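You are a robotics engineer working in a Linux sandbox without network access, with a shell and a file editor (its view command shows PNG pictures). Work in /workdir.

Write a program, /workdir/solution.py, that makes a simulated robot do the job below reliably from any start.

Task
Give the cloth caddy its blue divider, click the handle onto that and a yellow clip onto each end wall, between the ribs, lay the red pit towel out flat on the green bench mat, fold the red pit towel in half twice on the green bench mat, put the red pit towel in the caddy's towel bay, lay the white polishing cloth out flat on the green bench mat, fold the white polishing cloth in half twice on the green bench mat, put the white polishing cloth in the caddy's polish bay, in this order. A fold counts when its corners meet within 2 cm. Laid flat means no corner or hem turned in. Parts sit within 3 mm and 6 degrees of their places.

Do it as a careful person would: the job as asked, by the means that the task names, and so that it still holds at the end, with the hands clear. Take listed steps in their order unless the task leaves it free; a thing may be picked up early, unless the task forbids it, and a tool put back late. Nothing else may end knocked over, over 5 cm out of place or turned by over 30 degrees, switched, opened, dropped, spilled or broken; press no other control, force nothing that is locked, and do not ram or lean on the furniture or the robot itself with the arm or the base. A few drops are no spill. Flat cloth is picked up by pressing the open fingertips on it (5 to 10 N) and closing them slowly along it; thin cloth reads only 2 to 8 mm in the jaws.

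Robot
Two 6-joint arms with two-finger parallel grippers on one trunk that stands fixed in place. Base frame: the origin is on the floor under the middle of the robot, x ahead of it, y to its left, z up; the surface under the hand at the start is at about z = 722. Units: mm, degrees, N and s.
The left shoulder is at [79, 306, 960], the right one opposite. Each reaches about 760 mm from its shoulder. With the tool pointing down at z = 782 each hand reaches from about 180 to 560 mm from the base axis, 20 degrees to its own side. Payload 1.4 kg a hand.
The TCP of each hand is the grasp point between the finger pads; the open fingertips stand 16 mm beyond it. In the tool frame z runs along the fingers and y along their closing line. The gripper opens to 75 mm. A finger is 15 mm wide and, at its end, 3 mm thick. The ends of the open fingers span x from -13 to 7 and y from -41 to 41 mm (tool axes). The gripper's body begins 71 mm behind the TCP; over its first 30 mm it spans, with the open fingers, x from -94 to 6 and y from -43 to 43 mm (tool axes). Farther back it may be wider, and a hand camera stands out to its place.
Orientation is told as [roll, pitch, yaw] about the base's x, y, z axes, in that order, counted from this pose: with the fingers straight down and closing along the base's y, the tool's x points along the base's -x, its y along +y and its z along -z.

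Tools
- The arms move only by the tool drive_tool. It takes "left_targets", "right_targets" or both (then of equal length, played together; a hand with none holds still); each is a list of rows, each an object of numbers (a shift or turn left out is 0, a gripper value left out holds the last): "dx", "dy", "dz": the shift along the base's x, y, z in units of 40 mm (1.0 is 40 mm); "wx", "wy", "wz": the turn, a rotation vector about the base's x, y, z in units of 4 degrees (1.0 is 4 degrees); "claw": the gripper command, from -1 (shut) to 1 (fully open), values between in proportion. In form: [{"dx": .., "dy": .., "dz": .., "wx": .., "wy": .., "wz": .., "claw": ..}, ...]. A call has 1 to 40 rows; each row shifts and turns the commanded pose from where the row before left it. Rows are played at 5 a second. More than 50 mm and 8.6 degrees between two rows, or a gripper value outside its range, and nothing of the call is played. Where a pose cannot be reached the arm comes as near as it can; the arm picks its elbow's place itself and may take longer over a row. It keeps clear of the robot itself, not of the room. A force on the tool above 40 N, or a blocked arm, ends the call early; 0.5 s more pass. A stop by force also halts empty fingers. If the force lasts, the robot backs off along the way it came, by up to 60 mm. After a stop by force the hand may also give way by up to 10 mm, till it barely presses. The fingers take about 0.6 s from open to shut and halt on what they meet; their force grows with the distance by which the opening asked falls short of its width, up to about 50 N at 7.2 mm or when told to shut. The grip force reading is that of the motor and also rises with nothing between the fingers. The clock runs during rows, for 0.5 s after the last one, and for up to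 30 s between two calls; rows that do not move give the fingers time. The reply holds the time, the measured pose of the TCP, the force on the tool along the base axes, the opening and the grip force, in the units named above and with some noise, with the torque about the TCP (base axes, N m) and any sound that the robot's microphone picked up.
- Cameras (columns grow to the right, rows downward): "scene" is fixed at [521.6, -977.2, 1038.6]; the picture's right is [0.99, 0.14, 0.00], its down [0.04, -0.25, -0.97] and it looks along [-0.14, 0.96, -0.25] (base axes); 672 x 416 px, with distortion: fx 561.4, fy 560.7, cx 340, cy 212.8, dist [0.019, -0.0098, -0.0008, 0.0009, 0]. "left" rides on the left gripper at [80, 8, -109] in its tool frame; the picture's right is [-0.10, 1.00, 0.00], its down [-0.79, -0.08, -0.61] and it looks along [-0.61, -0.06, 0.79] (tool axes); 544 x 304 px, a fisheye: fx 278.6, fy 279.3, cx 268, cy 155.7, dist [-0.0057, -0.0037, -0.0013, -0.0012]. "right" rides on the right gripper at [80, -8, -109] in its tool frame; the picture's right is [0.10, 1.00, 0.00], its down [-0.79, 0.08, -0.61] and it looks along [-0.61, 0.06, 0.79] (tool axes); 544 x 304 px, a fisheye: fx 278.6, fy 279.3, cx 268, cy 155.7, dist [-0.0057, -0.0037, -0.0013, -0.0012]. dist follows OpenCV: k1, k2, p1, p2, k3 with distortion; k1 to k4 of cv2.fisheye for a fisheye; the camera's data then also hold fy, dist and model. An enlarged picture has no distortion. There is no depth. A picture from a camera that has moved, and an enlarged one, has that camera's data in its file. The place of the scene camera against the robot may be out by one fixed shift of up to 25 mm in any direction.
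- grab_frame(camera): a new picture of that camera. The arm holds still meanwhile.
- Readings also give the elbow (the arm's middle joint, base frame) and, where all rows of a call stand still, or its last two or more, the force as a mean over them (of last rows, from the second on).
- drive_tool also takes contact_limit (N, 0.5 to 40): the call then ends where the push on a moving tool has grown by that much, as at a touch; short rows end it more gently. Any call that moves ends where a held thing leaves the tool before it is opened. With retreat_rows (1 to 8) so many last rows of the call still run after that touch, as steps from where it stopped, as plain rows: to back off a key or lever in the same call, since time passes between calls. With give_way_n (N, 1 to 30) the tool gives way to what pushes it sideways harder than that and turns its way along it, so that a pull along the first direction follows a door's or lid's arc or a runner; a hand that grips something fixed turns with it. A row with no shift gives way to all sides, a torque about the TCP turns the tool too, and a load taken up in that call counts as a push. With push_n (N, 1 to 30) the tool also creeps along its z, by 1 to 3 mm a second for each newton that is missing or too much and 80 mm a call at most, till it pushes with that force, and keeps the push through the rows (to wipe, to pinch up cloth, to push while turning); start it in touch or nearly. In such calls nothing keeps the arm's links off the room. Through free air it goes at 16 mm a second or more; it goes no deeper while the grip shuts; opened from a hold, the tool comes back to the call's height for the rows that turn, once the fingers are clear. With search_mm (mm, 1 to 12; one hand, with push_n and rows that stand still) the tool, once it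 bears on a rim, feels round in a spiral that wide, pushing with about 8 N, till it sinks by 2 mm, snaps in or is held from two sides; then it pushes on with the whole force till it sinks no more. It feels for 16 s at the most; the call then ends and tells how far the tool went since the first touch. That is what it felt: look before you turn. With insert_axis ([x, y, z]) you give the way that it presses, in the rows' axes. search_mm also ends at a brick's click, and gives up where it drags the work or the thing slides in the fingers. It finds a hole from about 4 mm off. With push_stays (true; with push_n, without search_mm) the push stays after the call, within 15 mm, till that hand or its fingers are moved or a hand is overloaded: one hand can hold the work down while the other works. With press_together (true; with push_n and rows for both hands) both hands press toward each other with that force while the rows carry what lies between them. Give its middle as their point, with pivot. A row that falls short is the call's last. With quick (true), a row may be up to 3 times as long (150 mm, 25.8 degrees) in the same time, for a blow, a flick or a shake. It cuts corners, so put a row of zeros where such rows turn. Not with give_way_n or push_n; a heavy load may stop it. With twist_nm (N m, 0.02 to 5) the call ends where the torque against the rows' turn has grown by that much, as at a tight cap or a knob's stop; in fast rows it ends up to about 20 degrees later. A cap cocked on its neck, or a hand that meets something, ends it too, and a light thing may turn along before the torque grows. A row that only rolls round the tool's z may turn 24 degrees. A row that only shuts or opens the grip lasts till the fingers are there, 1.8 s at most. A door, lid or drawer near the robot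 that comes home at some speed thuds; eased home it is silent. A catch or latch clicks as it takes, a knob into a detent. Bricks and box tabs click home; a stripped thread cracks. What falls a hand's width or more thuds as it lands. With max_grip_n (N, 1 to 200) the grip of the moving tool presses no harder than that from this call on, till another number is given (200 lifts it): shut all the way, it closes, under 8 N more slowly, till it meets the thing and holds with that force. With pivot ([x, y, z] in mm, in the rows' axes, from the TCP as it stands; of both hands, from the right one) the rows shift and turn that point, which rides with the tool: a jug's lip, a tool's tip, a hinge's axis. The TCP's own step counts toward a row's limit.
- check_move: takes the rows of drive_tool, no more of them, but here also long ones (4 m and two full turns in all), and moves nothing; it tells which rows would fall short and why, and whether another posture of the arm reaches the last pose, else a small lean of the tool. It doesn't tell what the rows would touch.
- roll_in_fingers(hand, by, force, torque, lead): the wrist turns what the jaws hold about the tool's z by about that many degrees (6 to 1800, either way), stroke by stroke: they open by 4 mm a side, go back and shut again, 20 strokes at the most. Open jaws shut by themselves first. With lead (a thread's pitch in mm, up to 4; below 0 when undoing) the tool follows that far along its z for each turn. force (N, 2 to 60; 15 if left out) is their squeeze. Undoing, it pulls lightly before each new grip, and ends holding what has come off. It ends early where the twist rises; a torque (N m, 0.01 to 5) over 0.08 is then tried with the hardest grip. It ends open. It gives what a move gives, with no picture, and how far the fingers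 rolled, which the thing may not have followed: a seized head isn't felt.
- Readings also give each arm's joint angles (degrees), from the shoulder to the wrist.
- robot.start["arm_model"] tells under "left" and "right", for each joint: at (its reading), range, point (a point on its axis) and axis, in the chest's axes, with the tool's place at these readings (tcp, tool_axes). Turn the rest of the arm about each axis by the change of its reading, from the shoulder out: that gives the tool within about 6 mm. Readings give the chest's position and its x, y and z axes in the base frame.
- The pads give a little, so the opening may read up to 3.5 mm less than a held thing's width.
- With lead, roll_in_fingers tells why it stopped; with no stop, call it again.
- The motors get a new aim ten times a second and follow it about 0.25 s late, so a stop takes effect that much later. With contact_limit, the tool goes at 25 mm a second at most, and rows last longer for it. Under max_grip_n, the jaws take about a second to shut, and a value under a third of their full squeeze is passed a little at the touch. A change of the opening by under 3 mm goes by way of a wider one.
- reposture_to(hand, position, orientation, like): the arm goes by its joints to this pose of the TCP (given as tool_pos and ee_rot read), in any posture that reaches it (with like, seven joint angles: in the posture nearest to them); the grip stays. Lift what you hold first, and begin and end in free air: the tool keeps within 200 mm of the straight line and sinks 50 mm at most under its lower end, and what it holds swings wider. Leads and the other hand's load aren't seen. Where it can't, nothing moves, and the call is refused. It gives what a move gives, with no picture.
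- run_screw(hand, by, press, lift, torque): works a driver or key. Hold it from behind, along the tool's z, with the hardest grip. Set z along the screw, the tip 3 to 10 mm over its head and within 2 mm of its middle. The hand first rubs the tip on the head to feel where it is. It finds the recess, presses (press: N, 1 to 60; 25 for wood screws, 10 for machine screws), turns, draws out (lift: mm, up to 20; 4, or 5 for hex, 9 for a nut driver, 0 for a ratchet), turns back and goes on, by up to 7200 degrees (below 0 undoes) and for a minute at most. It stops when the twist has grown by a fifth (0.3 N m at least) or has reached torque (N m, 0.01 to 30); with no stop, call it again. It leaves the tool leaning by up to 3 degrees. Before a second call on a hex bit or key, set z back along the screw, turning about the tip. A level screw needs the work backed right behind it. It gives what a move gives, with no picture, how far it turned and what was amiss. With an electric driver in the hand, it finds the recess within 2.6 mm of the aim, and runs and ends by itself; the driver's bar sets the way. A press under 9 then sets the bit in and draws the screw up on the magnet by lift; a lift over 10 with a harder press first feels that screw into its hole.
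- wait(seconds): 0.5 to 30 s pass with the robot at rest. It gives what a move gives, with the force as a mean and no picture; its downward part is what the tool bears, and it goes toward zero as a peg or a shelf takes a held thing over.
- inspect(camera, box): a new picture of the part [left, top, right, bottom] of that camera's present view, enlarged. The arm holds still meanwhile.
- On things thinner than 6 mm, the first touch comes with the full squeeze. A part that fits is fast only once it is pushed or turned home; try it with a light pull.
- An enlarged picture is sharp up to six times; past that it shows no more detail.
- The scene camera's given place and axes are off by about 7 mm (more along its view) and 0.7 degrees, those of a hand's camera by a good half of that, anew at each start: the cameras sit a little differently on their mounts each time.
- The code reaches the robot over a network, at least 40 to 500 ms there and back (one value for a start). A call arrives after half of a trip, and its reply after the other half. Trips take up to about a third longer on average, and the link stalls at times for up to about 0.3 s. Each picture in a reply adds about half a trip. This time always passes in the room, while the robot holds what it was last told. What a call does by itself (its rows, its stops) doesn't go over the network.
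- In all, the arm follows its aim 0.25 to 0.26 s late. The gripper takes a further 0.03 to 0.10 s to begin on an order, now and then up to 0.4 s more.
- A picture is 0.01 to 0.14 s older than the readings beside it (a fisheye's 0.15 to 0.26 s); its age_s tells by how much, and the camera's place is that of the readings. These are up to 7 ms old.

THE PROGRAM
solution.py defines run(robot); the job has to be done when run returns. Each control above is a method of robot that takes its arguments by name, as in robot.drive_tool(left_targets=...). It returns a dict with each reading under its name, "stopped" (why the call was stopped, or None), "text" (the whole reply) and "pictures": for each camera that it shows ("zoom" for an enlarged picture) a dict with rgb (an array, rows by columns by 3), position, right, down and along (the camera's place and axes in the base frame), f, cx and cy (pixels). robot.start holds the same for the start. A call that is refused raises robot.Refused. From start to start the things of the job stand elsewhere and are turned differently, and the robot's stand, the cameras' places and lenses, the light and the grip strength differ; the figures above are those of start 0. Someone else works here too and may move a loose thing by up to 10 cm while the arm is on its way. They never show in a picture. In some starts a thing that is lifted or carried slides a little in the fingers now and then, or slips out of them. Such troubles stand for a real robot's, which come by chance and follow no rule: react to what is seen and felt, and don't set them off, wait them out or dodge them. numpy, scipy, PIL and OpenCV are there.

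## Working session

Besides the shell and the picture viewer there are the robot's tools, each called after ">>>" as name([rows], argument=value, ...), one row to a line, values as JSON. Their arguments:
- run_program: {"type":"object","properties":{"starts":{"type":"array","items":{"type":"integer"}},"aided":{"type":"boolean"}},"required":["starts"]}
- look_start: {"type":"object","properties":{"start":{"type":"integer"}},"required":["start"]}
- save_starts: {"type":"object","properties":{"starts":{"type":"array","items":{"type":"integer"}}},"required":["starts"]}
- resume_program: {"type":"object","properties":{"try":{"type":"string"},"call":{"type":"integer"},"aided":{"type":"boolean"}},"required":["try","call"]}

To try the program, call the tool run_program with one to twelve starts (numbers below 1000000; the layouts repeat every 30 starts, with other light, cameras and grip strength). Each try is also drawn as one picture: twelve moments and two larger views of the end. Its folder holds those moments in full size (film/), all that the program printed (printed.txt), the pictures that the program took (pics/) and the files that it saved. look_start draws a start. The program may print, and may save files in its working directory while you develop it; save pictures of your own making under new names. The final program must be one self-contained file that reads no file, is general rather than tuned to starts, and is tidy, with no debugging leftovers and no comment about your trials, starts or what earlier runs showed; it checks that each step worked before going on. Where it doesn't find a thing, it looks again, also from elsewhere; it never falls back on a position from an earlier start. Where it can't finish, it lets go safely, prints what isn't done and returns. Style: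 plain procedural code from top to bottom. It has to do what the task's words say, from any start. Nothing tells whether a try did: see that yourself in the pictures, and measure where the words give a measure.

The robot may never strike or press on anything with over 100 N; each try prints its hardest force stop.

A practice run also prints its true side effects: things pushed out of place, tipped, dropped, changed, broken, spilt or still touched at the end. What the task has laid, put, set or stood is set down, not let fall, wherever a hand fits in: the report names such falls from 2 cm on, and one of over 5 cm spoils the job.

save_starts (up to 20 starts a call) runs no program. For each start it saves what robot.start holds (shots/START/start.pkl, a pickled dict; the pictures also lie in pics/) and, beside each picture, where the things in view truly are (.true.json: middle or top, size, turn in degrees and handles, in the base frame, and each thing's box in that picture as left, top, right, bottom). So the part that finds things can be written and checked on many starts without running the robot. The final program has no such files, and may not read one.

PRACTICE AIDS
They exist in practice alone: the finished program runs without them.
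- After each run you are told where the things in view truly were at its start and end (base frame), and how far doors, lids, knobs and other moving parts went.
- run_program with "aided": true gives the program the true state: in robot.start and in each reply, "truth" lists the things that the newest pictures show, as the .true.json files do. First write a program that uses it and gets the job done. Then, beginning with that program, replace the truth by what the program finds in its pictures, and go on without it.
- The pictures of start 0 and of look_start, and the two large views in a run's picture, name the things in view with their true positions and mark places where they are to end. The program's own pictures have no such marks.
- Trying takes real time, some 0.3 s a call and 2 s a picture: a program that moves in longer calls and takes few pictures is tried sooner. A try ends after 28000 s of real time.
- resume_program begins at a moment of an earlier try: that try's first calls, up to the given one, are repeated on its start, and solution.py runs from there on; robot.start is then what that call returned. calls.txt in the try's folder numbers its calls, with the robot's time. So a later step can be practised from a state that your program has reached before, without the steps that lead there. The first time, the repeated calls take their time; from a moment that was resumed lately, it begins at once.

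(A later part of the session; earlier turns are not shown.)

```bash
cd /workdir; head -c 29000 src/d_*.py
```

```text
# ---------------------------------------------------------------- seeing cloth

CELL = 1.5  # the size of a pixel in a cloth's map
EAST, NORTH = np.array([1.0, 0.0, 0.0]), np.array([0.0, 1.0, 0.0])
V = dict(short=0, wipe=3, tries=14, grasp=48, comb=44)
TOWEL = {'name': 'red pit towel', 'colour': 'red', 'side': 260.0, 'layer': 6.0, 'springy': True, 'bite': 28, 'shadow': 0.1, 'bay': 'towel'}
POLISHER = {'name': 'white polishing cloth', 'colour': 'white', 'side': 258.0, 'layer': 2.0, 'springy': False, 'bite': 45, 'shadow': 0.03, 'bay': 'polish'}


def on_mat(x, y, height=0.0):
    return place(frame('mat'), [x, y, MAT_TOP + height])


def work_spot():
    """The place on the mat for the middle of an open cloth, where both hands reach it best."""
    return on_mat(np.clip(418 - frame('mat')[0][0], -24, 24), 8)


def cloth_evidence(view, cloth, grid):
    """Above zero where the line of sight to a point of a grid meets the cloth."""
    evidence = sample(tint(view, cloth['colour']), project(view, grid))
    behind = sight_crossing(view, grid, TABLE)
    evidence[local(frame('mat'), behind)[..., 0] < -MAT[0] / 2 - 28] = -1
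    evidence[over_caddy(view, grid, RIM, 9) | over_caddy(view, grid, TABLE, 7)] = -1
    if cloth['colour'] == 'white':
        evidence[sample(np.float32(cover(view, place(S['holder'][0], box_corners(S['holder'][1])))), project(view, grid)) > 0] = -1
    return evidence


def map_cloth(view, cloth, centre):
    """The cloth as a view shows it from above: its outline, its area and each point's depth inside it. None if it isn't there."""
    grid = ground(centre, 330, CELL)
    evidence = cloth_evidence(view, cloth, grid)
    wood = np.uint8((sample(tint(view, 'wood'), project(view, grid)) > 0) | (sample(tint(view, 'green'), project(view, grid)) > 0))
    wood = cv2.morphologyEx(wood, cv2.MORPH_OPEN, np.ones((7, 7)))
    if not wood.any():
        return None
    bench = cv2.fillConvexPoly(np.zeros_like(wood), cv2.convexHull(cv2.findNonZero(wood)), 1)
    mask = cv2.morphologyEx(np.uint8(evidence > 0) * bench, cv2.MORPH_OPEN, cv2.getStructuringElement(cv2.MORPH_CROSS, (3, 3)))
    contours = cv2.findContours(cv2.morphologyEx(mask, cv2.MORPH_CLOSE, np.ones((5, 5))), cv2.RETR_EXTERNAL, cv2.CHAIN_APPROX_NONE)[0]
    contour = max(contours, key=cv2.contourArea, default=None)
    if contour is None or cv2.contourArea(contour) * CELL ** 2 < 0.1 * cloth['side'] ** 2:
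        return None
    mask = cv2.drawContours(np.zeros_like(mask), [contour], 0, 1, -1)
    outline = grid[contour[::-1, 0, 1], contour[::-1, 0, 0]]
    outline = (np.roll(outline, 1, 0) + 2 * outline + np.roll(outline, -1, 0)) / 4
    run = np.r_[0, np.cumsum(length(np.diff(outline, axis=0)))]
    outline = np.column_stack([np.interp(np.arange(run[-1]), run, axis) for axis in outline.T])
    unseen = cv2.dilate(np.uint8(np.isnan(evidence)), np.ones((5, 5)))
    light = cv2.GaussianBlur(np.log(np.nan_to_num(sample(view['rgb'].sum(2), project(view, grid))) + 10), (0, 0), 0.7)
    return {'grid': grid, 'depth': cv2.distanceTransform(mask, cv2.DIST_L2, 5) * CELL, 'outline': outline, 'view': view,
            'creases': cv2.morphologyEx(light, cv2.MORPH_BLACKHAT, np.ones((7, 7))),
            'middle': grid[mask > 0].mean(0), 'open': mask.sum() * (CELL / cloth['side']) ** 2, 'whole': (unseen & mask).sum() < 12}


def depth_at(shape, points):
    cells = np.clip(((points - shape['grid'][0, 0])[..., :2] / CELL).round().astype(int), 0, len(shape['grid']) - 1)
    return shape['depth'][cells[..., 1], cells[..., 0]]


def see_cloth(cloth, near, layers=1):
    """Maps the cloth from above with the right camera, searching the bench for it if need be."""
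    for centre in [near, on_mat(70, -250), on_mat(0, 0), on_mat(230, -120), on_mat(-60, -280)]:
        shape = None
        for height in (435 - 45 * layers, 420, 460):
            park('left')
            travel('right', sight_pose('right', centre, height, slant=0.13 if layers == 1 else 0.2), 75)
            stagger()
            view = look('right', BELOW)
            loosen('mat', 0.5)
            locate(view, 7, ('mat',), 0.4)
            shape = map_cloth(view, cloth, at_height(centre, MAT_TOP + 1 + layers * cloth['layer'] / 2))
            if not shape or shape['whole'] and length((shape['middle'] - centre) * FLAT) < 110:
                break
            centre = at_height(shape['middle'], MAT_TOP)
        if shape:
            note_shape(cloth, shape)
            return shape
    raise RuntimeError(f"the {cloth['name']} was not found")


def bends(outline, reach):
    """By how much the outline turns at each point, judged over a length to either side."""
    before, after = outline - np.roll(outline, reach, 0), np.roll(outline, -reach, 0) - outline
    return wrap(bearing(after.T) - bearing(before.T))


def cloth_tips(shape):
    """The outline's points, each with how much it looks like one of the cloth's own corners, from 0 to 1."""
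    outline = shape['outline']
    near, far = bends(outline, 8), bends(outline, 26)
    strength, found = near + far, []
    for index in np.argsort(-strength):
        if strength[index] < 65 or len(found) == 7:
            break
        if all(abs(wrap(index - tip['index'], len(outline))) > 24 for tip in found):
            creases = shape['creases'][(length(shape['grid'] - outline[index]) < 50) & (shape['depth'] > 5)]
            roughness = np.sqrt(creases @ creases / (len(creases) + 1))
            odds = np.exp(0.063 * min(near[index], 85) - 0.02 * abs(far[index] - 90) - 5) / (roughness + 0.01) ** 0.65
            found.append({'index': index, 'point': outline[index], 'likeness': odds / (1 + odds),
                          'inward': unit(outline[index - 26] + outline[(index + 26) % len(outline)] - 2 * outline[index])})
    return found


def four_sides(shape, ahead=EAST):
    """The corners of the four-sided figure that best follows the outline, and how far the outline strays from it.

    Facing ahead, the corners run: far left, near left, near right, far right."""
    outline = shape['outline']
    corners = np.c_[cv2.boxPoints(cv2.minAreaRect(np.float32(outline[:, :2]))), [MAT_TOP] * 4]
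    corners = corners[np.argsort(bearing((corners - corners.mean(0)).T))]
    corners = max((np.roll(corners, shift, 0) for shift in range(4)), key=lambda order: unit(order[0] - order[1]) @ ahead)
    for _ in range(3):
        ways = np.roll(corners, -1, 0) - corners
        across = np.cross(unit(ways)[:, None], outline - corners[:, None])[..., 2]
        along = ((outline - corners[:, None]) * ways[:, None]).sum(2) / length(ways)[:, None] ** 2
        lines = []
        for side in range(4):
            points = outline[(np.abs(across).argmin(0) == side) & (np.abs(along[side] - 0.5) < 0.42), :2]
            if len(points) < 10:
                return corners, np.inf
            dx, dy, x, y = cv2.fitLine(np.float32(points), cv2.DIST_HUBER, 0, 0.01, 0.01)[:, 0]
            lines.append([dy, -dx, dx * y - dy * x])
        crossings = np.cross(np.roll(lines, 1, 0), lines).astype(float)
        if np.abs(crossings[:, 2]).min() < 0.5:
            return corners, np.inf
        corners = np.c_[crossings[:, :2] / crossings[:, 2:], [MAT_TOP] * 4]
    blunt = length((outline - corners[:, None]) * FLAT).min(1).max()
    return corners, max(np.abs(across).min(0).max(), 0.7 * blunt)


def outermost(shape, corners):
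    """The points of the outline that reach farthest toward the corners of a four-sided figure."""
    outward = unit(corners - np.roll(corners, 1, 0)) + unit(corners - np.roll(corners, -1, 0))
    return shape['outline'][(shape['outline'] @ outward.T).argmax(0)]


def sides_of(corners):
    return length(np.roll(corners, -1, 0) - corners)


def look_closer(shape, point, radius):
    """An enlarged picture of the cloth round a point, from where the right hand stands. It is taken again while it is washed out."""
    ray, lens, views = local(compose(tool('right'), S['mount']['right']), point), S['lens'], []
    half = lens['f'] * np.arctan(radius / length(ray))
    x, y = np.clip([lens['cx'], lens['cy']] + lens['f'] * np.arctan2(length(ray[:2]), ray[2]) * unit(ray[:2]), [half, 8], [543 - half, 295])
    while len(views) < 4 and (not views or views[-1][0] > 247):
        view = look('right', [int(x - half), int(y - 8), int(x + half), int(y + 8)])
        views.append((np.percentile(np.nan_to_num(sample(view['rgb'].mean(2), project(view, shape['grid'])))[shape['depth'] > 0], 70), view))
    return min(views, key=lambda taken: taken[0])[1]


def best_path(scores, stiffness):
    """One column for each row, such that the scores add up to most less a price on steps between neighbouring rows."""
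    columns = np.arange(scores.shape[1])
    prices, totals = stiffness * (columns - columns[:, None]) ** 2, [scores[0]]
    for row in scores[1:]:
        totals.append(row + (totals[-1] - prices).max(1))
    path = [totals[-1].argmax()]
    for total in totals[-2::-1]:
        path.append((total - prices[path[-1]]).argmax())
    return np.array(path[::-1])


def border_of(colours, inward):
    """For rows of colours that cross from the mat onto cloth, the column where the cloth begins. Inward: about how far in each one lies."""
    red, green, _ = np.median(colours[np.abs(inward - 6) < 2], 0) + np.median(colours[np.abs(inward + 6) < 2], 0)
    outside = np.where(np.abs(inward) > 7, inward < 0, colours[..., 0] * green < colours[..., 1] * red)
    return np.cumsum(outside - 0.5, 1).argmax(1)


def top_edge(view, shape, cloth, start, end, most):
    """Follows a side of folded cloth counterclockwise. Gives points of the outline, and of the top layer's edge, which shows by its shadow."""
    along, depths = unit(end - start), np.arange(-30, 70, 0.5)
    grid = start + np.arange(4, length(end - start) - 3, 3)[:, None, None] * along + depths[:, None] * np.cross(UP, along)
    colours = np.nan_to_num(sample(view['rgb'], project(view, grid)))
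    border = border_of(colours, depths - depths[(depth_at(shape, grid) > 0).argmax(1), None])
    inset, light = depths - depths[border, None], cv2.GaussianBlur(np.log(colours @ np.float32([2, 0, 1]) + 30), (0, 0), 1.2, sigmaY=0.4)
    shadow = np.minimum(np.roll(light, -3, 1) - np.roll(light, 3, 1), 1.5 * np.roll(cv2.morphologyEx(light, cv2.MORPH_BLACKHAT, np.ones((1, 21))), 3, 1))
    scores = np.clip(shadow / cloth['shadow'], 0, 1) - inset / 250 - np.maximum(inset - most, 0) / 25
    path = best_path(np.where(inset < 2.5, 0.3 + np.minimum(inset, 0) / 50, scores), 0.025)
    stations = np.arange(len(grid))
    return grid[stations, border], grid[stations, np.where(inset[stations, path] < 2.5, border, path)]


def curve(points, degree):
    """A polynomial that gives the points' x from their y, ignoring strays."""
    trust = np.ones(len(points))
    for _ in range(5):
        line = np.polynomial.Polynomial.fit(points[:, 1], points[:, 0], degree, w=trust)
        trust = 1 / (1 + ((line(points[:, 1]) - points[:, 0]) / 2) ** 2)
    return line


def hems(view, shape, cloth, ahead):
    """The top and the bottom hem of cloth folded once, each as its right corner, middle and left corner. Ahead: from the fold to the hems."""
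    corners = four_sides(shape, ahead)[0] + cloth['layer'] * UP
    pose = (corners[0] + corners[3]) / 2, yaw(bearing(corners[0] - corners[3]) - 90)
    border, top, bottom = local(pose, shape['outline']), [], []
    excess = np.maximum(np.ptp(border[:, :2], axis=0) * [2, 1] - cloth['side'], 0)
    outline, edge = (local(pose, points)[5:-5] for points in top_edge(view, shape, cloth, corners[3], corners[0], excess[0] + 14))
    outline, edge, ends, slip = curve(outline, 4), curve(edge, 4), [], 0
    for side in (2, 0):
        outer, inner = (local(pose, points) for points in top_edge(view, shape, cloth, corners[side], corners[side + 1], excess[1] + 10))
        near = np.argsort(np.abs(edge(0.9 * np.median(inner[:, 1])) - 20 - inner[:, 0]))[:9]
        ends.append(np.median(inner[near, 1]))
        slip += 1.2 * np.median((outer - inner)[near, 1])
    for y in np.linspace(*ends, 3):
        inner = np.clip(y, ends[0] + 14, ends[1] - 14)
        crease = border[np.abs(border[:, 1] - inner) < 8, 0].min(initial=-90)
        hidden = min(outline(inner), cloth['side'] - 4 + 2 * crease - edge(inner))
        top.append([edge(inner), y, 0])
        bottom.append([outline(inner) if outline(inner) - edge(inner) > 2 else hidden, y + slip, 0])
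    return place(pose, top), place(pose, bottom)


# ---------------------------------------------------------------- holding cloth

def obstacles():
    return caddy_walls() + fitted_parts() + [S['holder']]


def strain(hand, pose, shape, boxes):
    """A cost that grows as a pose nears the arm's limits, the robot's trunk or a thing on the bench. Also gives the arm's balls."""
    balls, points = balls_at(hand, pose), place(pose, shape)
    room = clearance(points, boxes) if points[:, 2].min() < TABLE + 90 else 99
    return max(0, 3 - reserve(hand, pose)) ** 2 + max(0, 14 - trunk_room(balls)) ** 2 + 4 * max(0, 7 - room) ** 2, balls


def crowding(left, right):
    return (np.maximum(0, 26 - arms_apart(left, right)) ** 3).sum(axis=(-1, -2)) ** (2 / 3) / 3


def upper_hand(hand, gap):
    points = hand_points(hand, gap)
    return points[points[:, 2] < 2][::2]


def touches(hand, inner, outer):
    """The ways to set the open fingertips down on two points, each with its cost."""
    gap, found = length(outer - inner) - 3, []
    shape, boxes = upper_hand(hand, gap), obstacles()
    for side in (1, -1):
        across = side * unit(outer - inner)
        down = unit(across * across[2] - UP)
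        for tilt in (0, 12, 22, 30, 36, 40, 44, 48, 52, -12, -24):
            rotation = turn(-tilt * across) @ np.column_stack([np.cross(across, down), across, down])
            pose = (inner + outer) / 2 - rotation @ TIP, rotation
            if reserve(hand, pose) > -6:
                cost, balls = strain(hand, pose, shape, boxes)
                if cost < 90:
                    found.append({'hand': hand, 'inner': inner, 'outer': outer, 'side': side, 'pose': pose, 'gap': gap,
                                  'cost': cost / 20 + max(tilt, -2 * tilt) / 30, 'balls': balls + (inner - outer) * [0.6, 0.6, 0]})
    return found


def best_pair(lefts, rights):
    """The cheapest pinch for each hand such that the arms stay apart, and their cost."""
    if not lefts or not rights:
        return np.inf, None
    lefts, rights = (sorted(found, key=lambda pinch: pinch['cost'])[:70] for found in (lefts, rights))
    balls, costs = np.array([pinch['balls'] for pinch in rights]), np.array([pinch['cost'] for pinch in rights])
    gaps = np.array([arms_apart(pinch['balls'], balls).min(axis=(1, 2)) for pinch in lefts])
    costs = np.where(gaps > 12, (np.maximum(0, 45 - gaps) / 14) ** 2 + costs + [[pinch['cost']] for pinch in lefts], np.inf)
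    left, right = np.unravel_index(costs.argmin(), costs.shape)
    return costs.min(), [lefts[left], rights[right]] if costs.min() < np.inf else None


def roomy(ends, gap=24, now=True):
    """Poses with the fingertips at the given points, turned from the given rotations as far as makes room. Also gives the strain left."""
    poses = {hand: leaning(hand, *ends[hand]) for hand in ends}
    shapes, boxes = {hand: upper_hand(hand, max(gap, S['claw'][hand])) for hand in ends}, obstacles()
    states = {hand: strain(hand, poses[hand], shapes[hand], boxes) if hand in ends else (0, balls_at(hand, goal(hand) if now else parking(hand))) for hand in SIDE}
    cost = states['left'][0] + states['right'][0] + crowding(states['left'][1], states['right'][1])
    for _ in range(30):
        best = cost - 2, None, None
        for hand in ends if cost > 4 else ():
            for axis in np.r_[np.eye(3), -np.eye(3)]:
                pose = pivoted(poses[hand], ends[hand][0], 4 * axis)
                trial = dict(states, **{hand: strain(hand, pose, shapes[hand], boxes)})
                total = trial['left'][0] + trial['right'][0] + crowding(trial['left'][1], trial['right'][1])
                if total < best[0]:
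                    best = total, dict(poses, **{hand: pose}), trial
        if not best[1]:
            break
        cost, poses, states = best
    return poses, cost


def carry_cloth(ends, step=35, claw=None, push=None):
    """Queues straight moves of the fingertips to points; each hand takes up the given rotation as nearly as it can."""
    last, _ = roomy(ends)
    count = max(rows_needed(hand, last[hand], step) for hand in ends)
    longest = max(len(queue) for queue in S['queue'].values())
    for hand in ends:
        pause(hand, longest - len(S['queue'][hand]))
    for rest in range(count, 0, -1):
        poses = last if rest == 1 else roomy({hand: (((rest - 1) * place(goal(hand), TIP) + ends[hand][0]) / rest,
                                                     pose_at(hand, ((rest - 1) * S['goal'][hand] + joints_for(hand, last[hand])) / rest)[1]) for hand in ends})[0]
        for hand, pose in poses.items():
            plan(hand, pose, None if claw is None else S['claw'][hand] + (claw - S['claw'][hand]) / rest, rows=1,
                 push=None if push is None else S['push'][hand] + (push - S['push'][hand]) / rest)


def shift_hands(hands, shift, step=35, **options):
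    carry_cloth({hand: (place(goal(hand), TIP) + shift, goal(hand)[1]) for hand in hands}, step, **options)


def has_cloth(hand):
    return 1.3 < opening(hand) < 30 and S['reply'][hand + '_grasp_force'] > 4


def approach(pinches):
    """Brings the open hands over their pinches, and a hand that has none out of the way. Tells whether they got there."""
    poses = {pinch['hand']: pinch['pose'] for pinch in pinches}
    apart = {hand: pivoted(raised(pose, 105), arm_base(hand), 7 * SIDE[hand] * (len(poses) - 1) * UP) for hand, pose in poses.items()}
    ends = {hand: (place(pose, TIP), pose[1]) for hand, pose in apart.items()}
    above = roomy(ends)[0] if len(ends) == 2 else {hand: leaning(hand, *end) for hand, end in ends.items()}
    for pinch in pinches:
        travel(pinch['hand'], above[pinch['hand']], pinch['gap'])
    for hand in SIDE.keys() - poses.keys():
        park(hand)
    stagger()
    for height, step in ((66, 30), (26, 22), (12, 8)):
        carry_cloth({hand: (place(pose, TIP) + height * UP, pose[1]) for hand, pose in poses.items()}, step)
    plan_together({hand: raised(pose, 10) for hand, pose in poses.items()})
    return play()


def press_on(pinches, exact):
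    """Queues setting the fingertips down on the cloth, from just over their places."""
    for pinch in pinches:
        hand, pose = pinch['hand'], pinch['pose']
        if exact:
            hover(hand, pose, 9)
            line_up(hand, pose, tolerance=1.1)
        else:
            plan(hand, shifted(pose, 0.6 * (place(pose, TIP) - tips(hand)).clip(-6, 6) * FLAT), rows=2)
    for pinch in pinches:
        hand, level = pinch['hand'], place(pinch['pose'], TIP)[2]
        if exact:
            dip(hand, tips(hand)[2] - level, 2)
        plan(hand, raised(goal(hand), 0.6 * (MAT_TOP - level)), rows=2, push=-pinch.get('force', 6) * UP)


def pinch_up(pinches, exact=False):
    """Presses the open fingertips on the cloth, closes them along it and lifts a little. Tells whether every hand has cloth."""
    todo = pinches if approach(pinches) else []
    for again in range(2) if todo else ():
        if again:
            todo = [dict(pinch, force=9, pose=shifted(pinch['pose'], 5 * pinch['inward'])) for pinch in todo]
            for pinch in todo:
                plan(pinch['hand'], claw=min(75, pinch['gap'] + 14), rows=2)
                plan(pinch['hand'], raised(pinch['pose'], 22), rows=2)
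            play()
        press_on(todo, exact)
        for pinch in todo:
            hand = pinch['hand']
            plan(hand, shifted(goal(hand), pinch['shift'] * (pinch['inner'] - pinch['outer']) * FLAT / 2), 0, rows=int(3 + todo[0]['gap'] / 8))
            pause(hand, 2)
        play()
        note_pinch('shut', todo)
        for pinch in todo:
            relax(pinch['hand'])
            plan(pinch['hand'], raised(goal(pinch['hand']), 16), rows=2)
        play()
        note_pinch('lifted', todo)
        todo = [pinch for pinch in pinches if not has_cloth(pinch['hand'])]
        if not todo:
            return True
    drop_cloth([pinch['hand'] for pinch in pinches])
    return False


def drop_cloth(hands, gap=26, away=np.zeros(3)):
    """Opens hands that hold cloth close over the bench, brushes the pinched-up ridge over along a way, and lifts them."""
    for hand in hands:
        plan(hand, claw=max(gap, opening(hand) + 14 * has_cloth(hand)), rows=2)
        pause(hand, 1)
    shift_hands(hands, 0.7 * away, 10)
    shift_hands(hands, 0.3 * away + 14 * UP, 12)
    for _ in range(3):
        shift_hands(hands, 50 * UP, 26, claw=max(gap, 44))
        if play():
            break


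def put_back(hands):
    """Lowers whatever cloth hangs from the hands onto the mat and lets go."""
    middle = np.mean([tips(hand) for hand in hands], 0)
    holding = np.mean([tips(hand) for hand in hands if has_cloth(hand)] or [middle], 0)
    shift_hands(hands, at_height(work_spot() + [-40, 0, 0], max(middle[2], MAT_TOP + 200)) - (middle + holding) / 2, 25)
    play()
    shift_hands(hands, (MAT_TOP + 45 - min(tips(hand)[2] for hand in hands)) * UP, 25)
    play()
    drop_cloth(hands, 40)


def carried(hands):
    """Runs the queued carrying. If it is cut short, sets the cloth down on the mat and tells so."""
    if play():
        return True
    put_back(hands)
    return False


def upright(rotation):
    """The rotation with its lean taken out."""
    return turn(unit(np.cross(rotation[:, 2], -UP)) * np.degrees(np.arccos(np.clip(-rotation[2, 2], -1, 1)))) @ rotation


def lay(ends, way, drop, drag):
    """Lays cloth that hangs by a drop down along a way, so that the fingertips end as given (point, rotation)."""
    for back, height, step in ((drop + drag, drop + 30, 35), (drop + drag, drop + 16, 5), (drop + drag - 60, drop - 22, 22), (30, 42, 26), (0, 0, 16)):
        carry_cloth({hand: (at_height(point - way * back, max(MAT_TOP + height, point[2])), rotation) for hand, (point, rotation) in ends.items()}, step)
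    return carried(list(ends))


def smooth_out(pinch, way, level, force, share):
    """Undoes a pinch that has been brought just over its place: the fingers open along the cloth while the hand goes on by a share of that."""
    hand, gap = pinch['hand'], min(75, pinch['gap'] + 6)
    note_held('placed', [pinch])
    carry_cloth({hand: (at_height(place(goal(hand), TIP), level), goal(hand)[1])}, 7, push=-force * UP)
    out = goal(hand)[1][:, 1] * pinch['side'] * FLAT
    shift_hands([hand], (out - 2 * min(0, out @ way) * way) * share * gap, 5, claw=gap)
    shift_hands([hand], 5 * UP, push=np.zeros(3))
    drop_cloth([hand], gap)


# ---------------------------------------------------------------- laying cloth out flat

def pinch_point(shape, target, across, margin):
    """The point nearest to a target at which both open fingertips stand on the cloth, or None."""
    points = ground(at_height(target, MAT_TOP), 39 + length(across), CELL).reshape(-1, 3)
    points = points[np.minimum(depth_at(shape, points + across), depth_at(shape, points - across)) >= margin]
    return points[length(points - target).argmin()] if len(points) else None


def tip_pinches(hand, shape, tip, margin=7):
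    """The ways for a hand to pinch up a tip of the cloth. The jaws close along a hem: a pinch along the diagonal kinks a corner."""
    found = []
    for angle in range(-75, 91, 15):
        across = yaw(angle) @ tip['inward'] * 23
        point = pinch_point(shape, tip['point'], across, margin)
        for pinch in [] if point is None else touches(hand, point + across, point - across):
            found.append(dict(pinch, tip=tip['point'], inward=tip['inward'], shift=min(1, 1.4 * np.cos(np.radians(angle))),
                              cost=pinch['cost'] + (length(point - tip['point']) - 5) / 15 + max(0, 30 - abs(angle)) / 8))
    return found


def cheapest(cloth, pinches):
    if not pinches:
        raise RuntimeError(f"the {cloth['name']} lies out of reach")
    return min(pinches, key=lambda pinch: pinch['cost'])


def pull_in(cloth, shape):
    """Draws the cloth's nearest corner onto the mat, where the left hand reaches it."""
    pinch = cheapest(cloth, [dict(pinch, cost=pinch['cost'] - 5 * tip['likeness'] - pinch['shift'] + length(tip['point'] - on_mat(0, 400)) / 25)
                             for tip in cloth_tips(shape) for pinch in tip_pinches('right', shape, tip)])
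    target = on_mat(np.clip(local(frame('mat'), pinch['inner'])[0] / 2 - 65, -80, 50), 20, 14)
    way = unit((target - pinch['inner']) * FLAT)
    rotation = yaw(np.clip(wrap(bearing(way) - bearing(-pinch['inward'])), -60, 60)) @ upright(pinch['pose'][1])
    if pinch_up([pinch]):
        shift_hands(['right'], 25 * UP + 25 * way)
        carry_cloth({'right': (target - 30 * way + 15 * UP, rotation)}, 30)
        carry_cloth({'right': (target, rotation)}, 16)
        if carried(['right']):
            smooth_out(pinch, way, MAT_TOP + 3, 2, 0.5)


def drag_out(cloth, shape, corner=None):
    """Lifts the cloth by one tip with the right hand and trails it out across the mat. A corner hangs lowest and lands first.

    Given a corner of folded cloth, it pinches well inside of that, where only the top layer comes up."""
    tips_seen = cloth_tips(shape) if corner is None else sorted(cloth_tips(shape), key=lambda tip: length(tip['point'] - corner))[:1]
    pinch = cheapest(cloth, [dict(pinch, cost=pinch['cost'] - 4 * tip['likeness'] - pinch['shift'] - length(tip['point'] - shape['middle']) / 25)
                             for tip in tips_seen for pinch in tip_pinches('right', shape, tip, 7 if corner is None else 22)])
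    if corner is not None:
        pinch.update(pose=raised(pinch['pose'], cloth['layer'] / shape['open']), force=3.5)
    if not pinch_up([pinch]):
        return
    way = frame('mat')[1] @ yaw(-38)[:, 0]
    rotation = yaw(wrap(bearing(way) - bearing(pinch['inward']), 180)) @ upright(pinch['pose'][1])
    carry_cloth({'right': (at_height((pinch['tip'] + shape['middle']) / 2, MAT_TOP + 290), upright(pinch['pose'][1]))})
    if lay({'right': (work_spot() + 175 * way + 18 * UP, rotation)}, way, 1.41 * cloth['side'] - 50, 10):
        drop_cloth(['right'], 36, 22 * way)


def hem_merit(cloth, shape, tips_seen, first, second):
    """How likely two tips are to be the ends of one hem, and how clean and long that is."""
    count, apart = len(shape['outline']), length(first['point'] - second['point'])
    arc, share = wrap(second['index'] - first['index'], count), apart / cloth['side']
    between = sum(tip['likeness'] for tip in tips_seen if 0 < wrap(tip['index'] - first['index'], count) / arc < 1)
    corners = first['likeness'] * second['likeness'] + 0.25 * max(first['likeness'], second['likeness'])
    return corners * np.interp(share, [0.3, 0.9, 0.99, 1.05, 1.2, 1.5], [0.25, 0.75, 1, 1, 0.1, 0.05]) / (between + min(abs(arc) / apart, 2))


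def choose_corners(cloth, shape):
    """The pinches on the two tips that are likeliest to be the ends of one hem, or None."""
    tips_seen = cloth_tips(shape)
    note_tips(cloth, tips_seen)
    pairs = [(hem_merit(cloth, shape, tips_seen, left, right), left, right) for left in tips_seen for right in tips_seen
             if length(left['point'] - right['point']) > 95 and abs(wrap(bearing(left['point'] - right['point']) - 110)) < 100]
    best, ways = (0.02, None), {}
    for merit, left, right in sorted(pairs, key=lambda pair: -pair[0]):
        if merit <= best[0]:
            break
        line, options = unit(left['point'] - right['point']), []
        for hand, tip in zip(SIDE, (left, right)):
            if (hand, tip['index']) not in ways:
                ways[hand, tip['index']] = tip_pinches(hand, shape, tip)
            options.append([])
            for pinch in ways[hand, tip['index']]:
                spin = wrap(bearing(-pinch['pose'][1][:, 0]) + 90 - bearing(line) - outward(hand, work_spot() + 115 * SIDE[hand] * NORTH))
                options[-1].append(dict(pinch, cost=pinch['cost'] + 4 * (pinch['pose'][1][:, 1] @ line) ** 2 + max(0, abs(spin) - 102) / 15))
        cost, pinches = best_pair(*options)
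        merit *= np.exp(-max(0, cost - 4) / 14) if pinches else 0
        if merit > best[0]:
            best = merit, pinches
            note('pair', merit, cost, left['id'], right['id'])
    return best[1]


def stretch(middle, rotations, width, widest):
    """Draws the hands apart until the cloth between them is taut. Gives their distance then."""
    across = frame('mat')[1][:, 1]
    for _ in range(9):
        width = min(width + 26, widest)
        carry_cloth({hand: (middle + SIDE[hand] * across * width / 2, rotations[hand]) for hand in SIDE}, 9
```

```bash
cd /workdir; tail -c +28700 src/d_*.py
```

```text
   """Draws the hands apart until the cloth between them is taut. Gives their distance then."""
    across = frame('mat')[1][:, 1]
    for _ in range(9):
        width = min(width + 26, widest)
        carry_cloth({hand: (middle + SIDE[hand] * across * width / 2, rotations[hand]) for hand in SIDE}, 9)
        play()
        apart = length(tips('left') - tips('right'))
        if apart < width - 11 or width == widest or not all(has_cloth(hand) for hand in SIDE):
            break
    return apart


def spread(cloth, shape, pinches):
    """Lifts the cloth by two tips, stretches it between the hands and lays it on the mat. Gives the side that was held, if it was a hem.

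    Springy cloth is turned over, so that the pinched hem ends on top and flips open. Limp cloth is left with a pleat to be pulled out."""
    left, right = (pinch['tip'] for pinch in pinches)
    ahead, across = frame('mat')[1][:, 0], frame('mat')[1][:, 1]
    swing = yaw(bearing(across) - bearing(left - right))
    away = (swing @ (pinches[0]['inward'] + pinches[1]['inward']) @ ahead < -0.2) != cloth['springy']
    way = ahead if away else -ahead
    if not pinch_up(pinches):
        return None
    rotations = {pinch['hand']: swing @ pinch['pose'][1] for pinch in pinches}
    width, slack = length(tips('left') - tips('right')), cloth['side'] - length(left - right)
    if shape['open'] > 0.7 and slack < 12:
        width += min(slack, 4)
    else:
        width, middle = max(120, width - 8), work_spot() - 30 * way + 280 * UP
        shift_hands(SIDE, np.clip(shape['middle'] - (left + right) / 2, -50, 50) * FLAT + 130 * UP)
        carry_cloth({hand: (middle + SIDE[hand] * across * width / 2, rotations[hand]) for hand in SIDE})
        width = stretch(middle, rotations, width, cloth['side'] + 30) - 2
    inset = np.mean([abs(swing @ (pinch['inner'] - pinch['tip']) @ ahead) for pinch in pinches])
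    note('spread', width, inset, 'away', away, round(bearing(left - right)))
    if not all(has_cloth(hand) for hand in SIDE):
        put_back(list(SIDE))
        return None
    if width > cloth['side'] + 6:
        ends = {hand: (work_spot() + yaw(15) @ (SIDE[hand] * across * width / 2 - 60 * ahead) + 22 * UP, yaw(15) @ rotations[hand]) for hand in SIDE}
        if lay(ends, -yaw(15) @ ahead, 0.8 * cloth['side'], 30):
            drop_cloth(list(SIDE), 36, -12 * ahead)
        return None
    pleat = not cloth['springy'] and width > 205
    middle = on_mat(np.clip((430 if away else 412) - frame('mat')[0][0], -24, 24), 5, 46 if pleat else 20)
    middle += way * (cloth['side'] / 2 - inset - (32 if pleat else 10))
    if not lay({hand: (middle + SIDE[hand] * across * width / 2, rotations[hand]) for hand in SIDE}, way, cloth['side'] - inset, 65):
        return None
    note_held('placed', pinches)
    if pleat:
        shift_hands(SIDE, -20 * way - 30 * UP, 14)
    drop_cloth(list(SIDE), 32, (-20 if pleat else 28) * way)
    return 1 + 2 * away if width > 205 else None


def wipes(hand, start, stroke):
    """The ways to press the shut fingertips on a point and draw them by a stroke, each with its cost."""
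    found, shape, boxes = [], upper_hand(hand, 0), obstacles()
    for angle in outward(hand, start) + np.array([0, 45, 70, 90, 110, 135]):
        for touch in touches(hand, start - 2 * yaw(angle)[:, 0], start + 2 * yaw(angle)[:, 0]):
            cost, beyond = (strain(hand, shifted(touch['pose'], stroke + more * unit(stroke)), shape, boxes)[0] for more in (0, 22))
            if cost < 120:
                found.append(dict(touch, stroke=stroke, cost=touch['cost'] + cost / 30 + np.sqrt(beyond) / 5))
    return found


def choose_wipes(starts, strokes):
    """The wipes for one or two strokes. Where two hands don't fit, the strokes are shortened, or else one hand works in the middle."""
    left = int((starts[-1] - starts[0]) @ [-0.4, 1, 0] > 0)
    for share in (1, 0.75, 0.55) if len(starts) == 2 else ():
        _, pair = best_pair(wipes('left', starts[left], share * strokes[left]), wipes('right', starts[1 - left], share * strokes[1 - left]))
        if pair:
            return pair
    return sorted(wipes('right', starts.mean(0), strokes.mean(0)), key=lambda touch: touch['cost'])[:1]


def draw_along(starts, strokes, force=3.5):
    """Presses on the cloth at one or two points and draws it by a stroke at each. A hand that sticks eases its pressure."""
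    chosen = choose_wipes(np.array(starts), np.broadcast_to(strokes * FLAT, np.shape(starts)))
    strokes = {touch['hand']: touch['stroke'] for touch in chosen}
    note_wipe(chosen)
    if not chosen or not approach(chosen):
        return
    shift_hands(strokes, -11 * UP, 5, push=-force * UP)
    play()
    ends = {hand: tips(hand) + stroke + 0.7 * force * unit(stroke) for hand, stroke in strokes.items()}
    before = dict.fromkeys(strokes, np.inf)
    for attempt in range(10):
        rests, aims = {hand: (ends[hand] - tips(hand)) * FLAT for hand in strokes}, {}
        note_stroke(attempt, rests, strokes)
        for hand, rest in rests.items():
            lag, left = (place(goal(hand), TIP) - tips(hand)) * FLAT, rest @ unit(strokes[hand])
            if left > 2 + 0.04 * length(strokes[hand]):
                ends[hand] += UP * (before[hand] - left < min(8, left / 2))
                before[hand], S['push'][hand] = left, force * (0.9 * unit(strokes[hand]) - UP)
                aims[hand] = at_height(tips(hand) + (lag + rest) * min(1, 52 / length(lag + rest)), ends[hand][2]), goal(hand)[1]
        if aims:
            carry_cloth(aims, 11)
        if not aims or not play():
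            break
    for hand in strokes:
        relax(hand)
    shift_hands(strokes, 10 * UP)
    shift_hands(strokes, 40 * UP, 25)
    play()


def shortfalls(cloth, shape):
    """The open cloth's corners, and for each side its outward direction and by how much it may be turned in."""
    outline = shape['outline']
    corners = outermost(shape, four_sides(shape)[0])
    angle = wrap(cv2.minAreaRect(np.float32(outline[:, :2]))[2], 90)
    normals = np.array([yaw(angle + quarter)[:, 0] for quarter in (90, 180, 270, 0)])
    reaches, marks = outline @ normals.T, length(outline - corners[:, None]).argmin(1)
    hems = [np.roll(reaches[:, side], -marks[side])[:(marks[(side + 1) % 4] - marks[side]) % len(outline) + 1] for side in range(4)]
    narrowness = np.maximum(0, cloth['side'] - 2 - reaches.max(0) - np.roll(reaches.max(0), 2))
    return corners, normals, reaches.max(0) - [hem.min() for hem in hems] + narrowness


def room_beyond(shape, way, overhang):
    """How far the cloth can be drawn along a way before its hem overhangs the mat by so much or leaves the hands' reach."""
    room = MAT[:2] @ np.abs(way[:2]) / 2 / np.abs(way[:2]).sum() + overhang - ((shape['outline'] - on_mat(0, 0)) @ way).max()
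    return min(room, shape['outline'][:, 0].min() - 250) if way[0] < -0.7 else room


def pull_out(cloth, shape, side, least):
    """Draws the cloth by the corners of one side, at least so far and on toward the middle of the mat. That pulls ridges out."""
    corners = outermost(shape, four_sides(shape)[0])
    ends, others, way = corners[[side, (side + 1) % 4]], corners[[side - 1, side - 2]], frame('mat')[1] @ yaw(90 + 90 * side)[:, 0]
    starts = [pinch_point(shape, corner, np.zeros(3), 13) for corner in ends]
    if all(start is not None for start in starts):
        along, now = np.cross(UP, way), ends @ way
        line = max(now.mean() + least, work_spot() @ way + cloth['side'] / 2, (others @ way).max() + cloth['side'] + 6)
        shifts = np.maximum(min(line, now.max() + room_beyond(shape, way, 14 if least else -2)) - now, 3)
        across = np.clip((work_spot() - ends.mean(0)) @ along, -shifts.min() / 3, shifts.min() / 3)
        slack = np.clip(cloth['side'] + 1 - length(ends[1] - ends[0]), 0, 24)
        draw_along(starts, np.outer(shifts, way) + np.outer([across - slack / 2, across + slack / 2], along))


def push_in(shape, side, gap, distance):
    """Draws the cloth inward from behind a hem. That unrolls the hem if it is tucked under, and leaves a ridge to be pulled out."""
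    corners = outermost(shape, four_sides(shape)[0])
    ends, others = corners[[side, (side + 1) % 4]], corners[[side - 1, side - 2]]
    inward = unit((others - ends).sum(0))
    starts = (ends + (gap + 42) * unit(others - ends) + 20 * unit(ends[::-1] - ends)) * FLAT + MAT_TOP * UP
    draw_along(starts, distance * inward)


def tidy(cloth, shape, suspicion):
    """Works on the side of the open cloth that seems most turned in, and suspects that side less afterwards."""
    _, normals, gaps = shortfalls(cloth, shape)
    side = np.argmax(gaps + suspicion)
    distance, suspicion[side] = np.clip(2 * gaps[side] + 14, 30, 80), -8
    room = room_beyond(shape, -normals[side], 14)
    note('tidy', gaps, side, distance, room)
    if room > 0.9 * distance:
        pull_out(cloth, shape, (side + 2) % 4, min(room, distance + 10))
    else:
        push_in(shape, side, gaps[side], distance)
    shape = see_cloth(cloth, work_spot())
    if not lies_flat(cloth, shape):
        _, normals, gaps = shortfalls(cloth, shape)
        note('tidy back', gaps)
        pull_out(cloth, shape, side, 0)
        shape = see_cloth(cloth, work_spot())
    return shape


def unevenness(cloth, shape):
    """How far the outline is from that of the flat cloth: up to 1 with no corner or hem turned in."""
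    corners, stray = four_sides(shape)
    points = outermost(shape, corners)
    sharpness = [max([bend for bend, point in zip(bends(shape['outline'], 12), shape['outline']) if length(point - corner) < 6]) for corner in points]
    note('uneven', sides_of(points), length(points[:2] - points[2:]), np.array(sharpness))
    return max((1 - shape['open']) / 0.05, stray / 11, (cloth['side'] - sides_of(points).min()) / 12, (90 - min(sharpness)) / 28)


def on_the_mat(shape):
    return (np.abs(local(frame('mat'), shape['outline'])[:, :2]) < MAT[:2] / 2 + 5).all()


def lies_flat(cloth, shape, limit=1):
    return shape['open'] > 0.9 and on_the_mat(shape) and unevenness(cloth, shape) < limit


def nearly_flat(cloth, shape):
    """Whether the cloth lies open and about square on the mat, so that drawing it along may do the rest."""
    if shape['open'] < 0.8 or length((shape['middle'] - on_mat(0, 0)) * FLAT) > 80:
        return False
    corners, normals, gaps = shortfalls(cloth, shape)
    return gaps.max() < 52 and abs(bearing(normals[3])) < 18 and four_sides(shape)[1] < 24


def misplacement(shape):
    """The side by which to draw the open cloth toward its working place, or None if it lies near enough."""
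    x, y, _ = work_spot() - shape['middle']
    excess = np.array([y - 24, -x - 24, -y - 14, x - 30])
    return excess.argmax() if excess.max() > 0 else None


def lay_flat(cloth, shape):
    """Works on the cloth until it lies open and flat on the mat. Gives its map."""
    suspicion, tidied, stalled, before = np.zeros(4), 0, 0, 0
    for attempt in range(V['tries']):
        if lies_flat(cloth, shape, 1 + 0.15 * tidied):
            if misplacement(shape) is None:
                return shape
            pull_out(cloth, shape, misplacement(shape), 0)
            shape = see_cloth(cloth, work_spot())
            continue
        note_attempt(attempt, shape)
        if tidied < 3 and nearly_flat(cloth, shape):
            shape, tidied = tidy(cloth, shape, suspicion), tidied + 1
            continue
        stalled = stalled + 1 if shape['open'] < min(before + 0.06, 0.62) else 0
        tidied, before, near, held = 0, shape['open'], work_spot(), None
        pinches = stalled < 2 and choose_corners(cloth, shape)
        if pinches:
            held = spread(cloth, shape, pinches)
            suspicion = 8.0 * (np.arange(4) == held)
        elif length(shape['middle'] - work_spot()) > 210:
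            pull_in(cloth, shape)
            near, before = (2 * near + shape['middle']) / 3, 0
        else:
            drag_out(cloth, shape)
            before = 0
        shape = see_cloth(cloth, near)
        if held and not cloth['springy'] and shape['open'] > 0.55 and not lies_flat(cloth, shape):
            pull_out(cloth, shape, held, 0)
            shape = see_cloth(cloth, near)
    raise RuntimeError(f"the {cloth['name']} would not lie flat")


# ---------------------------------------------------------------- folding and stowing

def top_pinches(hand, point, jaws, span, slack, inward):
    """The ways to pinch up a ridge at a point, with the jaws closing about along a line. A leaning hand reaches in farther."""
    found = []
    for off in range(-slack, slack + 1, 10):
        half = yaw(off) @ jaws * span / 2
        for touch in touches(hand, point - half, point + half):
            shift = 8 * touch['pose'][1][:, 2] * FLAT
            found.append(dict(touch, pose=shifted(touch['pose'], shift), balls=touch['balls'] + shift + 1.2 * half,
                              cost=touch['cost'] + (off / 12) ** 2, inward=inward, shift=0))
    return found


def drape(cloth, pinches, thickness, middle, way):
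    """Pinches up both ends of a line, lifts it till the halves hang together, and lays them down along a way, about a middle point."""
    if not pinches or not pinch_up(pinches, True):
        return False
    line = unit((pinches[0]['inner'] + pinches[0]['outer'] - pinches[1]['inner'] - pinches[1]['outer']) * FLAT)
    swing = yaw(wrap(bearing(way) + 90 - bearing(line), 180))
    half, drop = length(tips('left') - tips('right')) / 2 + 0.5, cloth['side'] / 2 - pinches[0]['gap'] / 2 + 4
    lead = middle + way * (drop - cloth['side'] / 4) + (8 + 2 * thickness) * UP
    shift_hands(SIDE, (drop - 10) * UP, 22)
    if lay({pinch['hand']: (lead + SIDE[pinch['hand']] * half * swing @ line, swing @ pinch['pose'][1]) for pinch in pinches}, way, drop + 3, 60):
        note_held('placed', pinches)
        drop_cloth(list(SIDE), 22 + 2 * thickness, 30 * way)
    return True


def edge_point(shape, point, inward):
    """Where a line through a point enters the cloth's outline."""
    edge = shape['outline'][np.abs((shape['outline'] - point) @ np.cross(inward, UP)) < 32]
    return point + inward * np.percentile((edge - point) @ inward, 25) if len(edge) else point


def first_fold(cloth, shape, middle, way):
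    """Folds the open cloth in half. The top half is left a little short, so that its hem can be seen and drawn into place."""
    corners = outermost(shape, four_sides(shape)[0])
    ends = np.array([corners[0] + corners[1], corners[2] + corners[3]]) / 2
    line, options = unit(ends[0] - ends[1]), []
    ahead = np.cross(line, UP)
    for hand, end, inset in zip(SIDE, ends, (9, 11)):
        inward = -SIDE[hand] * line
        point = at_height(edge_point(shape, end + V['short'] * ahead, inward) + inset * inward, MAT_TOP + cloth['layer'])
        options.append(top_pinches(hand, point, ahead, 56, 20, inward))
    return drape(cloth, best_pair(*options)[1], cloth['layer'], middle, way)


def square_up(cloth, middle, ahead):
    """Draws the top hem of the once folded cloth onto the bottom one. Gives the map, or None if their corners won't meet."""
    for attempt in range(4):
        shape = see_cloth(cloth, middle + 30 * ahead, 2)
        if not 0.44 < shape['open'] < 0.66 or four_sides(shape, ahead)[1] > 40:
            return None
        top, bottom = hems(look_closer(shape, shape['middle'] + 45 * ahead, 160), shape, cloth, ahead)
        note_hems(cloth, top, bottom, shape)
        along, strokes = unit(top[2] - top[0]), (bottom - top)[::2] * FLAT
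        out, astray = np.cross(along, UP), length(strokes) > (11 if cloth['springy'] else 7) + 2 * attempt
        if not astray.any():
            return shape
        if attempt < 3:
            starts = top[::2] + np.outer([14, -14], along) - np.outer(np.where(strokes @ out > -4, 16, 80), out) + cloth['layer'] * UP
            draw_along(starts[astray], (strokes + 5 * cloth['springy'] * unit(strokes))[astray], V['wipe'])
    return None


def edge_pinches(hand, point, inward, thickness):
    """The ways to pinch up all layers at a point of the outline."""
    outer, inner = at_height(point - 6 * inward, MAT_TOP), at_height(point + 56 * inward, MAT_TOP + 0.45 * thickness)
    return [dict(touch, inward=inward, shift=1, force=8) for touch in touches(hand, inner, outer)]


def comb(cloth, end, way):
    """Sweeps the open fingertips just over folded cloth toward a point of its loose end, which lays over what still stands up."""
    start, half = at_height(end - 60 * way, MAT_TOP + 4 * cloth['layer'] + 8), V['comb'] / 2 * np.cross(UP, way)
    touch = cheapest(cloth, touches('right', start - half, start + half))
    plan('right', raised(touch['pose'], 45), touch['gap'])
    hover('right', touch['pose'], 14)
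    play()
    dip('right', tips('right')[2] - start[2], 2)
    shift_hands(['right'], 62 * way, 10)
    shift_hands(['right'], 50 * UP, 25)
    play()


def fold_over(cloth, shape, way):
    """Pinches up both layers at one end of the strip and carries them over to the other end. Gives the point they were taken to, or None."""
    corners, _ = four_sides(shape, way)
    moving, staying = unit(corners[1] - corners[2]), unit(corners[0] - corners[3])
    start, target = edge_point(shape, corners[2] + V['grasp'] * moving, way), edge_point(shape, corners[3] + V['grasp'] * staying, -way)
    way = unit(target - start)
    twist = np.clip(wrap(bearing(staying) - bearing(moving - 2 * (moving @ way) * way)), -8, 8)
    pinch = cheapest(cloth, edge_pinches('right', start, way, 2 * cloth['layer']))
    if not pinch_up([pinch], True):
        return None
    start = at_height(tips('right'), MAT_TOP + 6)
    end = target - cloth['bite'] * way + (22 + 2 * cloth['layer']) * UP
    for angle in np.radians([30, 60, 90, 120, 150, 180]):
        share = (1 - np.cos(angle)) / 2
        carry_cloth({'right': (start + share * (end - start) + 0.37 * length(end - start) * np.sin(angle) * UP,
                               yaw(twist * share) @ turn(np.cross(UP, way) * 50 * share) @ upright(pinch['pose'][1]))}, 20)
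    if not carried(['right']):
        return None
    note_held('placed', [pinch], tips('right') - end)
    drop_cloth(['right'], away=40 * way)
    return target


def stow(cloth, shape, way, bay):
    """Pinches up the folded cloth by its loose edges and lays it into its bay. Way: from the last fold to the loose edges."""
    corners, _ = four_sides(shape, way)
    middle, options, thickness = corners.mean(0), [], 4 * cloth['layer']
    inward = unit(corners[1] + corners[2] - corners[0] - corners[3])
    for hand in SIDE:
        found = edge_pinches(hand, edge_point(shape, corners[3] + 30 * unit(corners[0] - corners[3]), inward), inward, thickness)
        for side in (1, -1):
            for pinch in sorted((pinch for pinch in found if pinch['side'] == side), key=lambda pinch: pinch['cost'])[:4:3]:
                for quarter in (0, 90, -90, 180):
                    swing = yaw(quarter + wrap(bearing(frame('caddy')[1][:, 0]) - bearing(corners[0] - corners[1]), 90))
                    end = bay + swing @ ((pinch['inner'] - middle) * FLAT) + (12 + 0.7 * thickness) * UP, swing @ pinch['pose'][1]
                    if length(turn_vector(leaning(hand, *end)[1] @ end[1].T)) < 50:
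                        poses, cost = roomy({hand: end}, 50, False)
                        cost += length(turn_vector(end[1].T @ poses[hand][1]) * [1, 1, 2]) / 3
                        options.append((cost + abs(quarter) / 30 + 3 * pinch['cost'], pinch, end, -swing @ inward))
    if not options:
        raise RuntimeError(f"the folded {cloth['name']} lies out of reach")
    cost, pinch, (point, rotation), onward = min(options, key=lambda option: option[0])
    hand, drop = pinch['hand'], ((corners - pinch['inner']) @ inward).max()
    note('stow', cost, hand, onward, drop)
    if not pinch_up([pinch]):
        return
    top = TABLE + drop + 110
    shift_hands([hand], 0.8 * drop * UP + 0.3 * drop * inward, 20)
    shift_hands([hand], (top - place(goal(hand), TIP)[2]) * UP)
    carry_cloth({hand: (at_height(point - onward * (drop - 25), top), rotation)}, 28)
    if not carried([hand]):
        return
    note_cloth(cloth, 'over bay')
    for back, height, step in ((drop - 25, drop + 40, 20), (drop + 6, drop + 12, 14), (drop - 30, drop - 16, 14), (-6, 0, 14)):
        carry_cloth({hand: (at_height(point - onward * back, max(FLOOR + height, point[2])), rotation)}, step)
    play()
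    smooth_out(pinch, onward, FLOOR + 6 + 0.5 * thickness, 0, 0.25)
```

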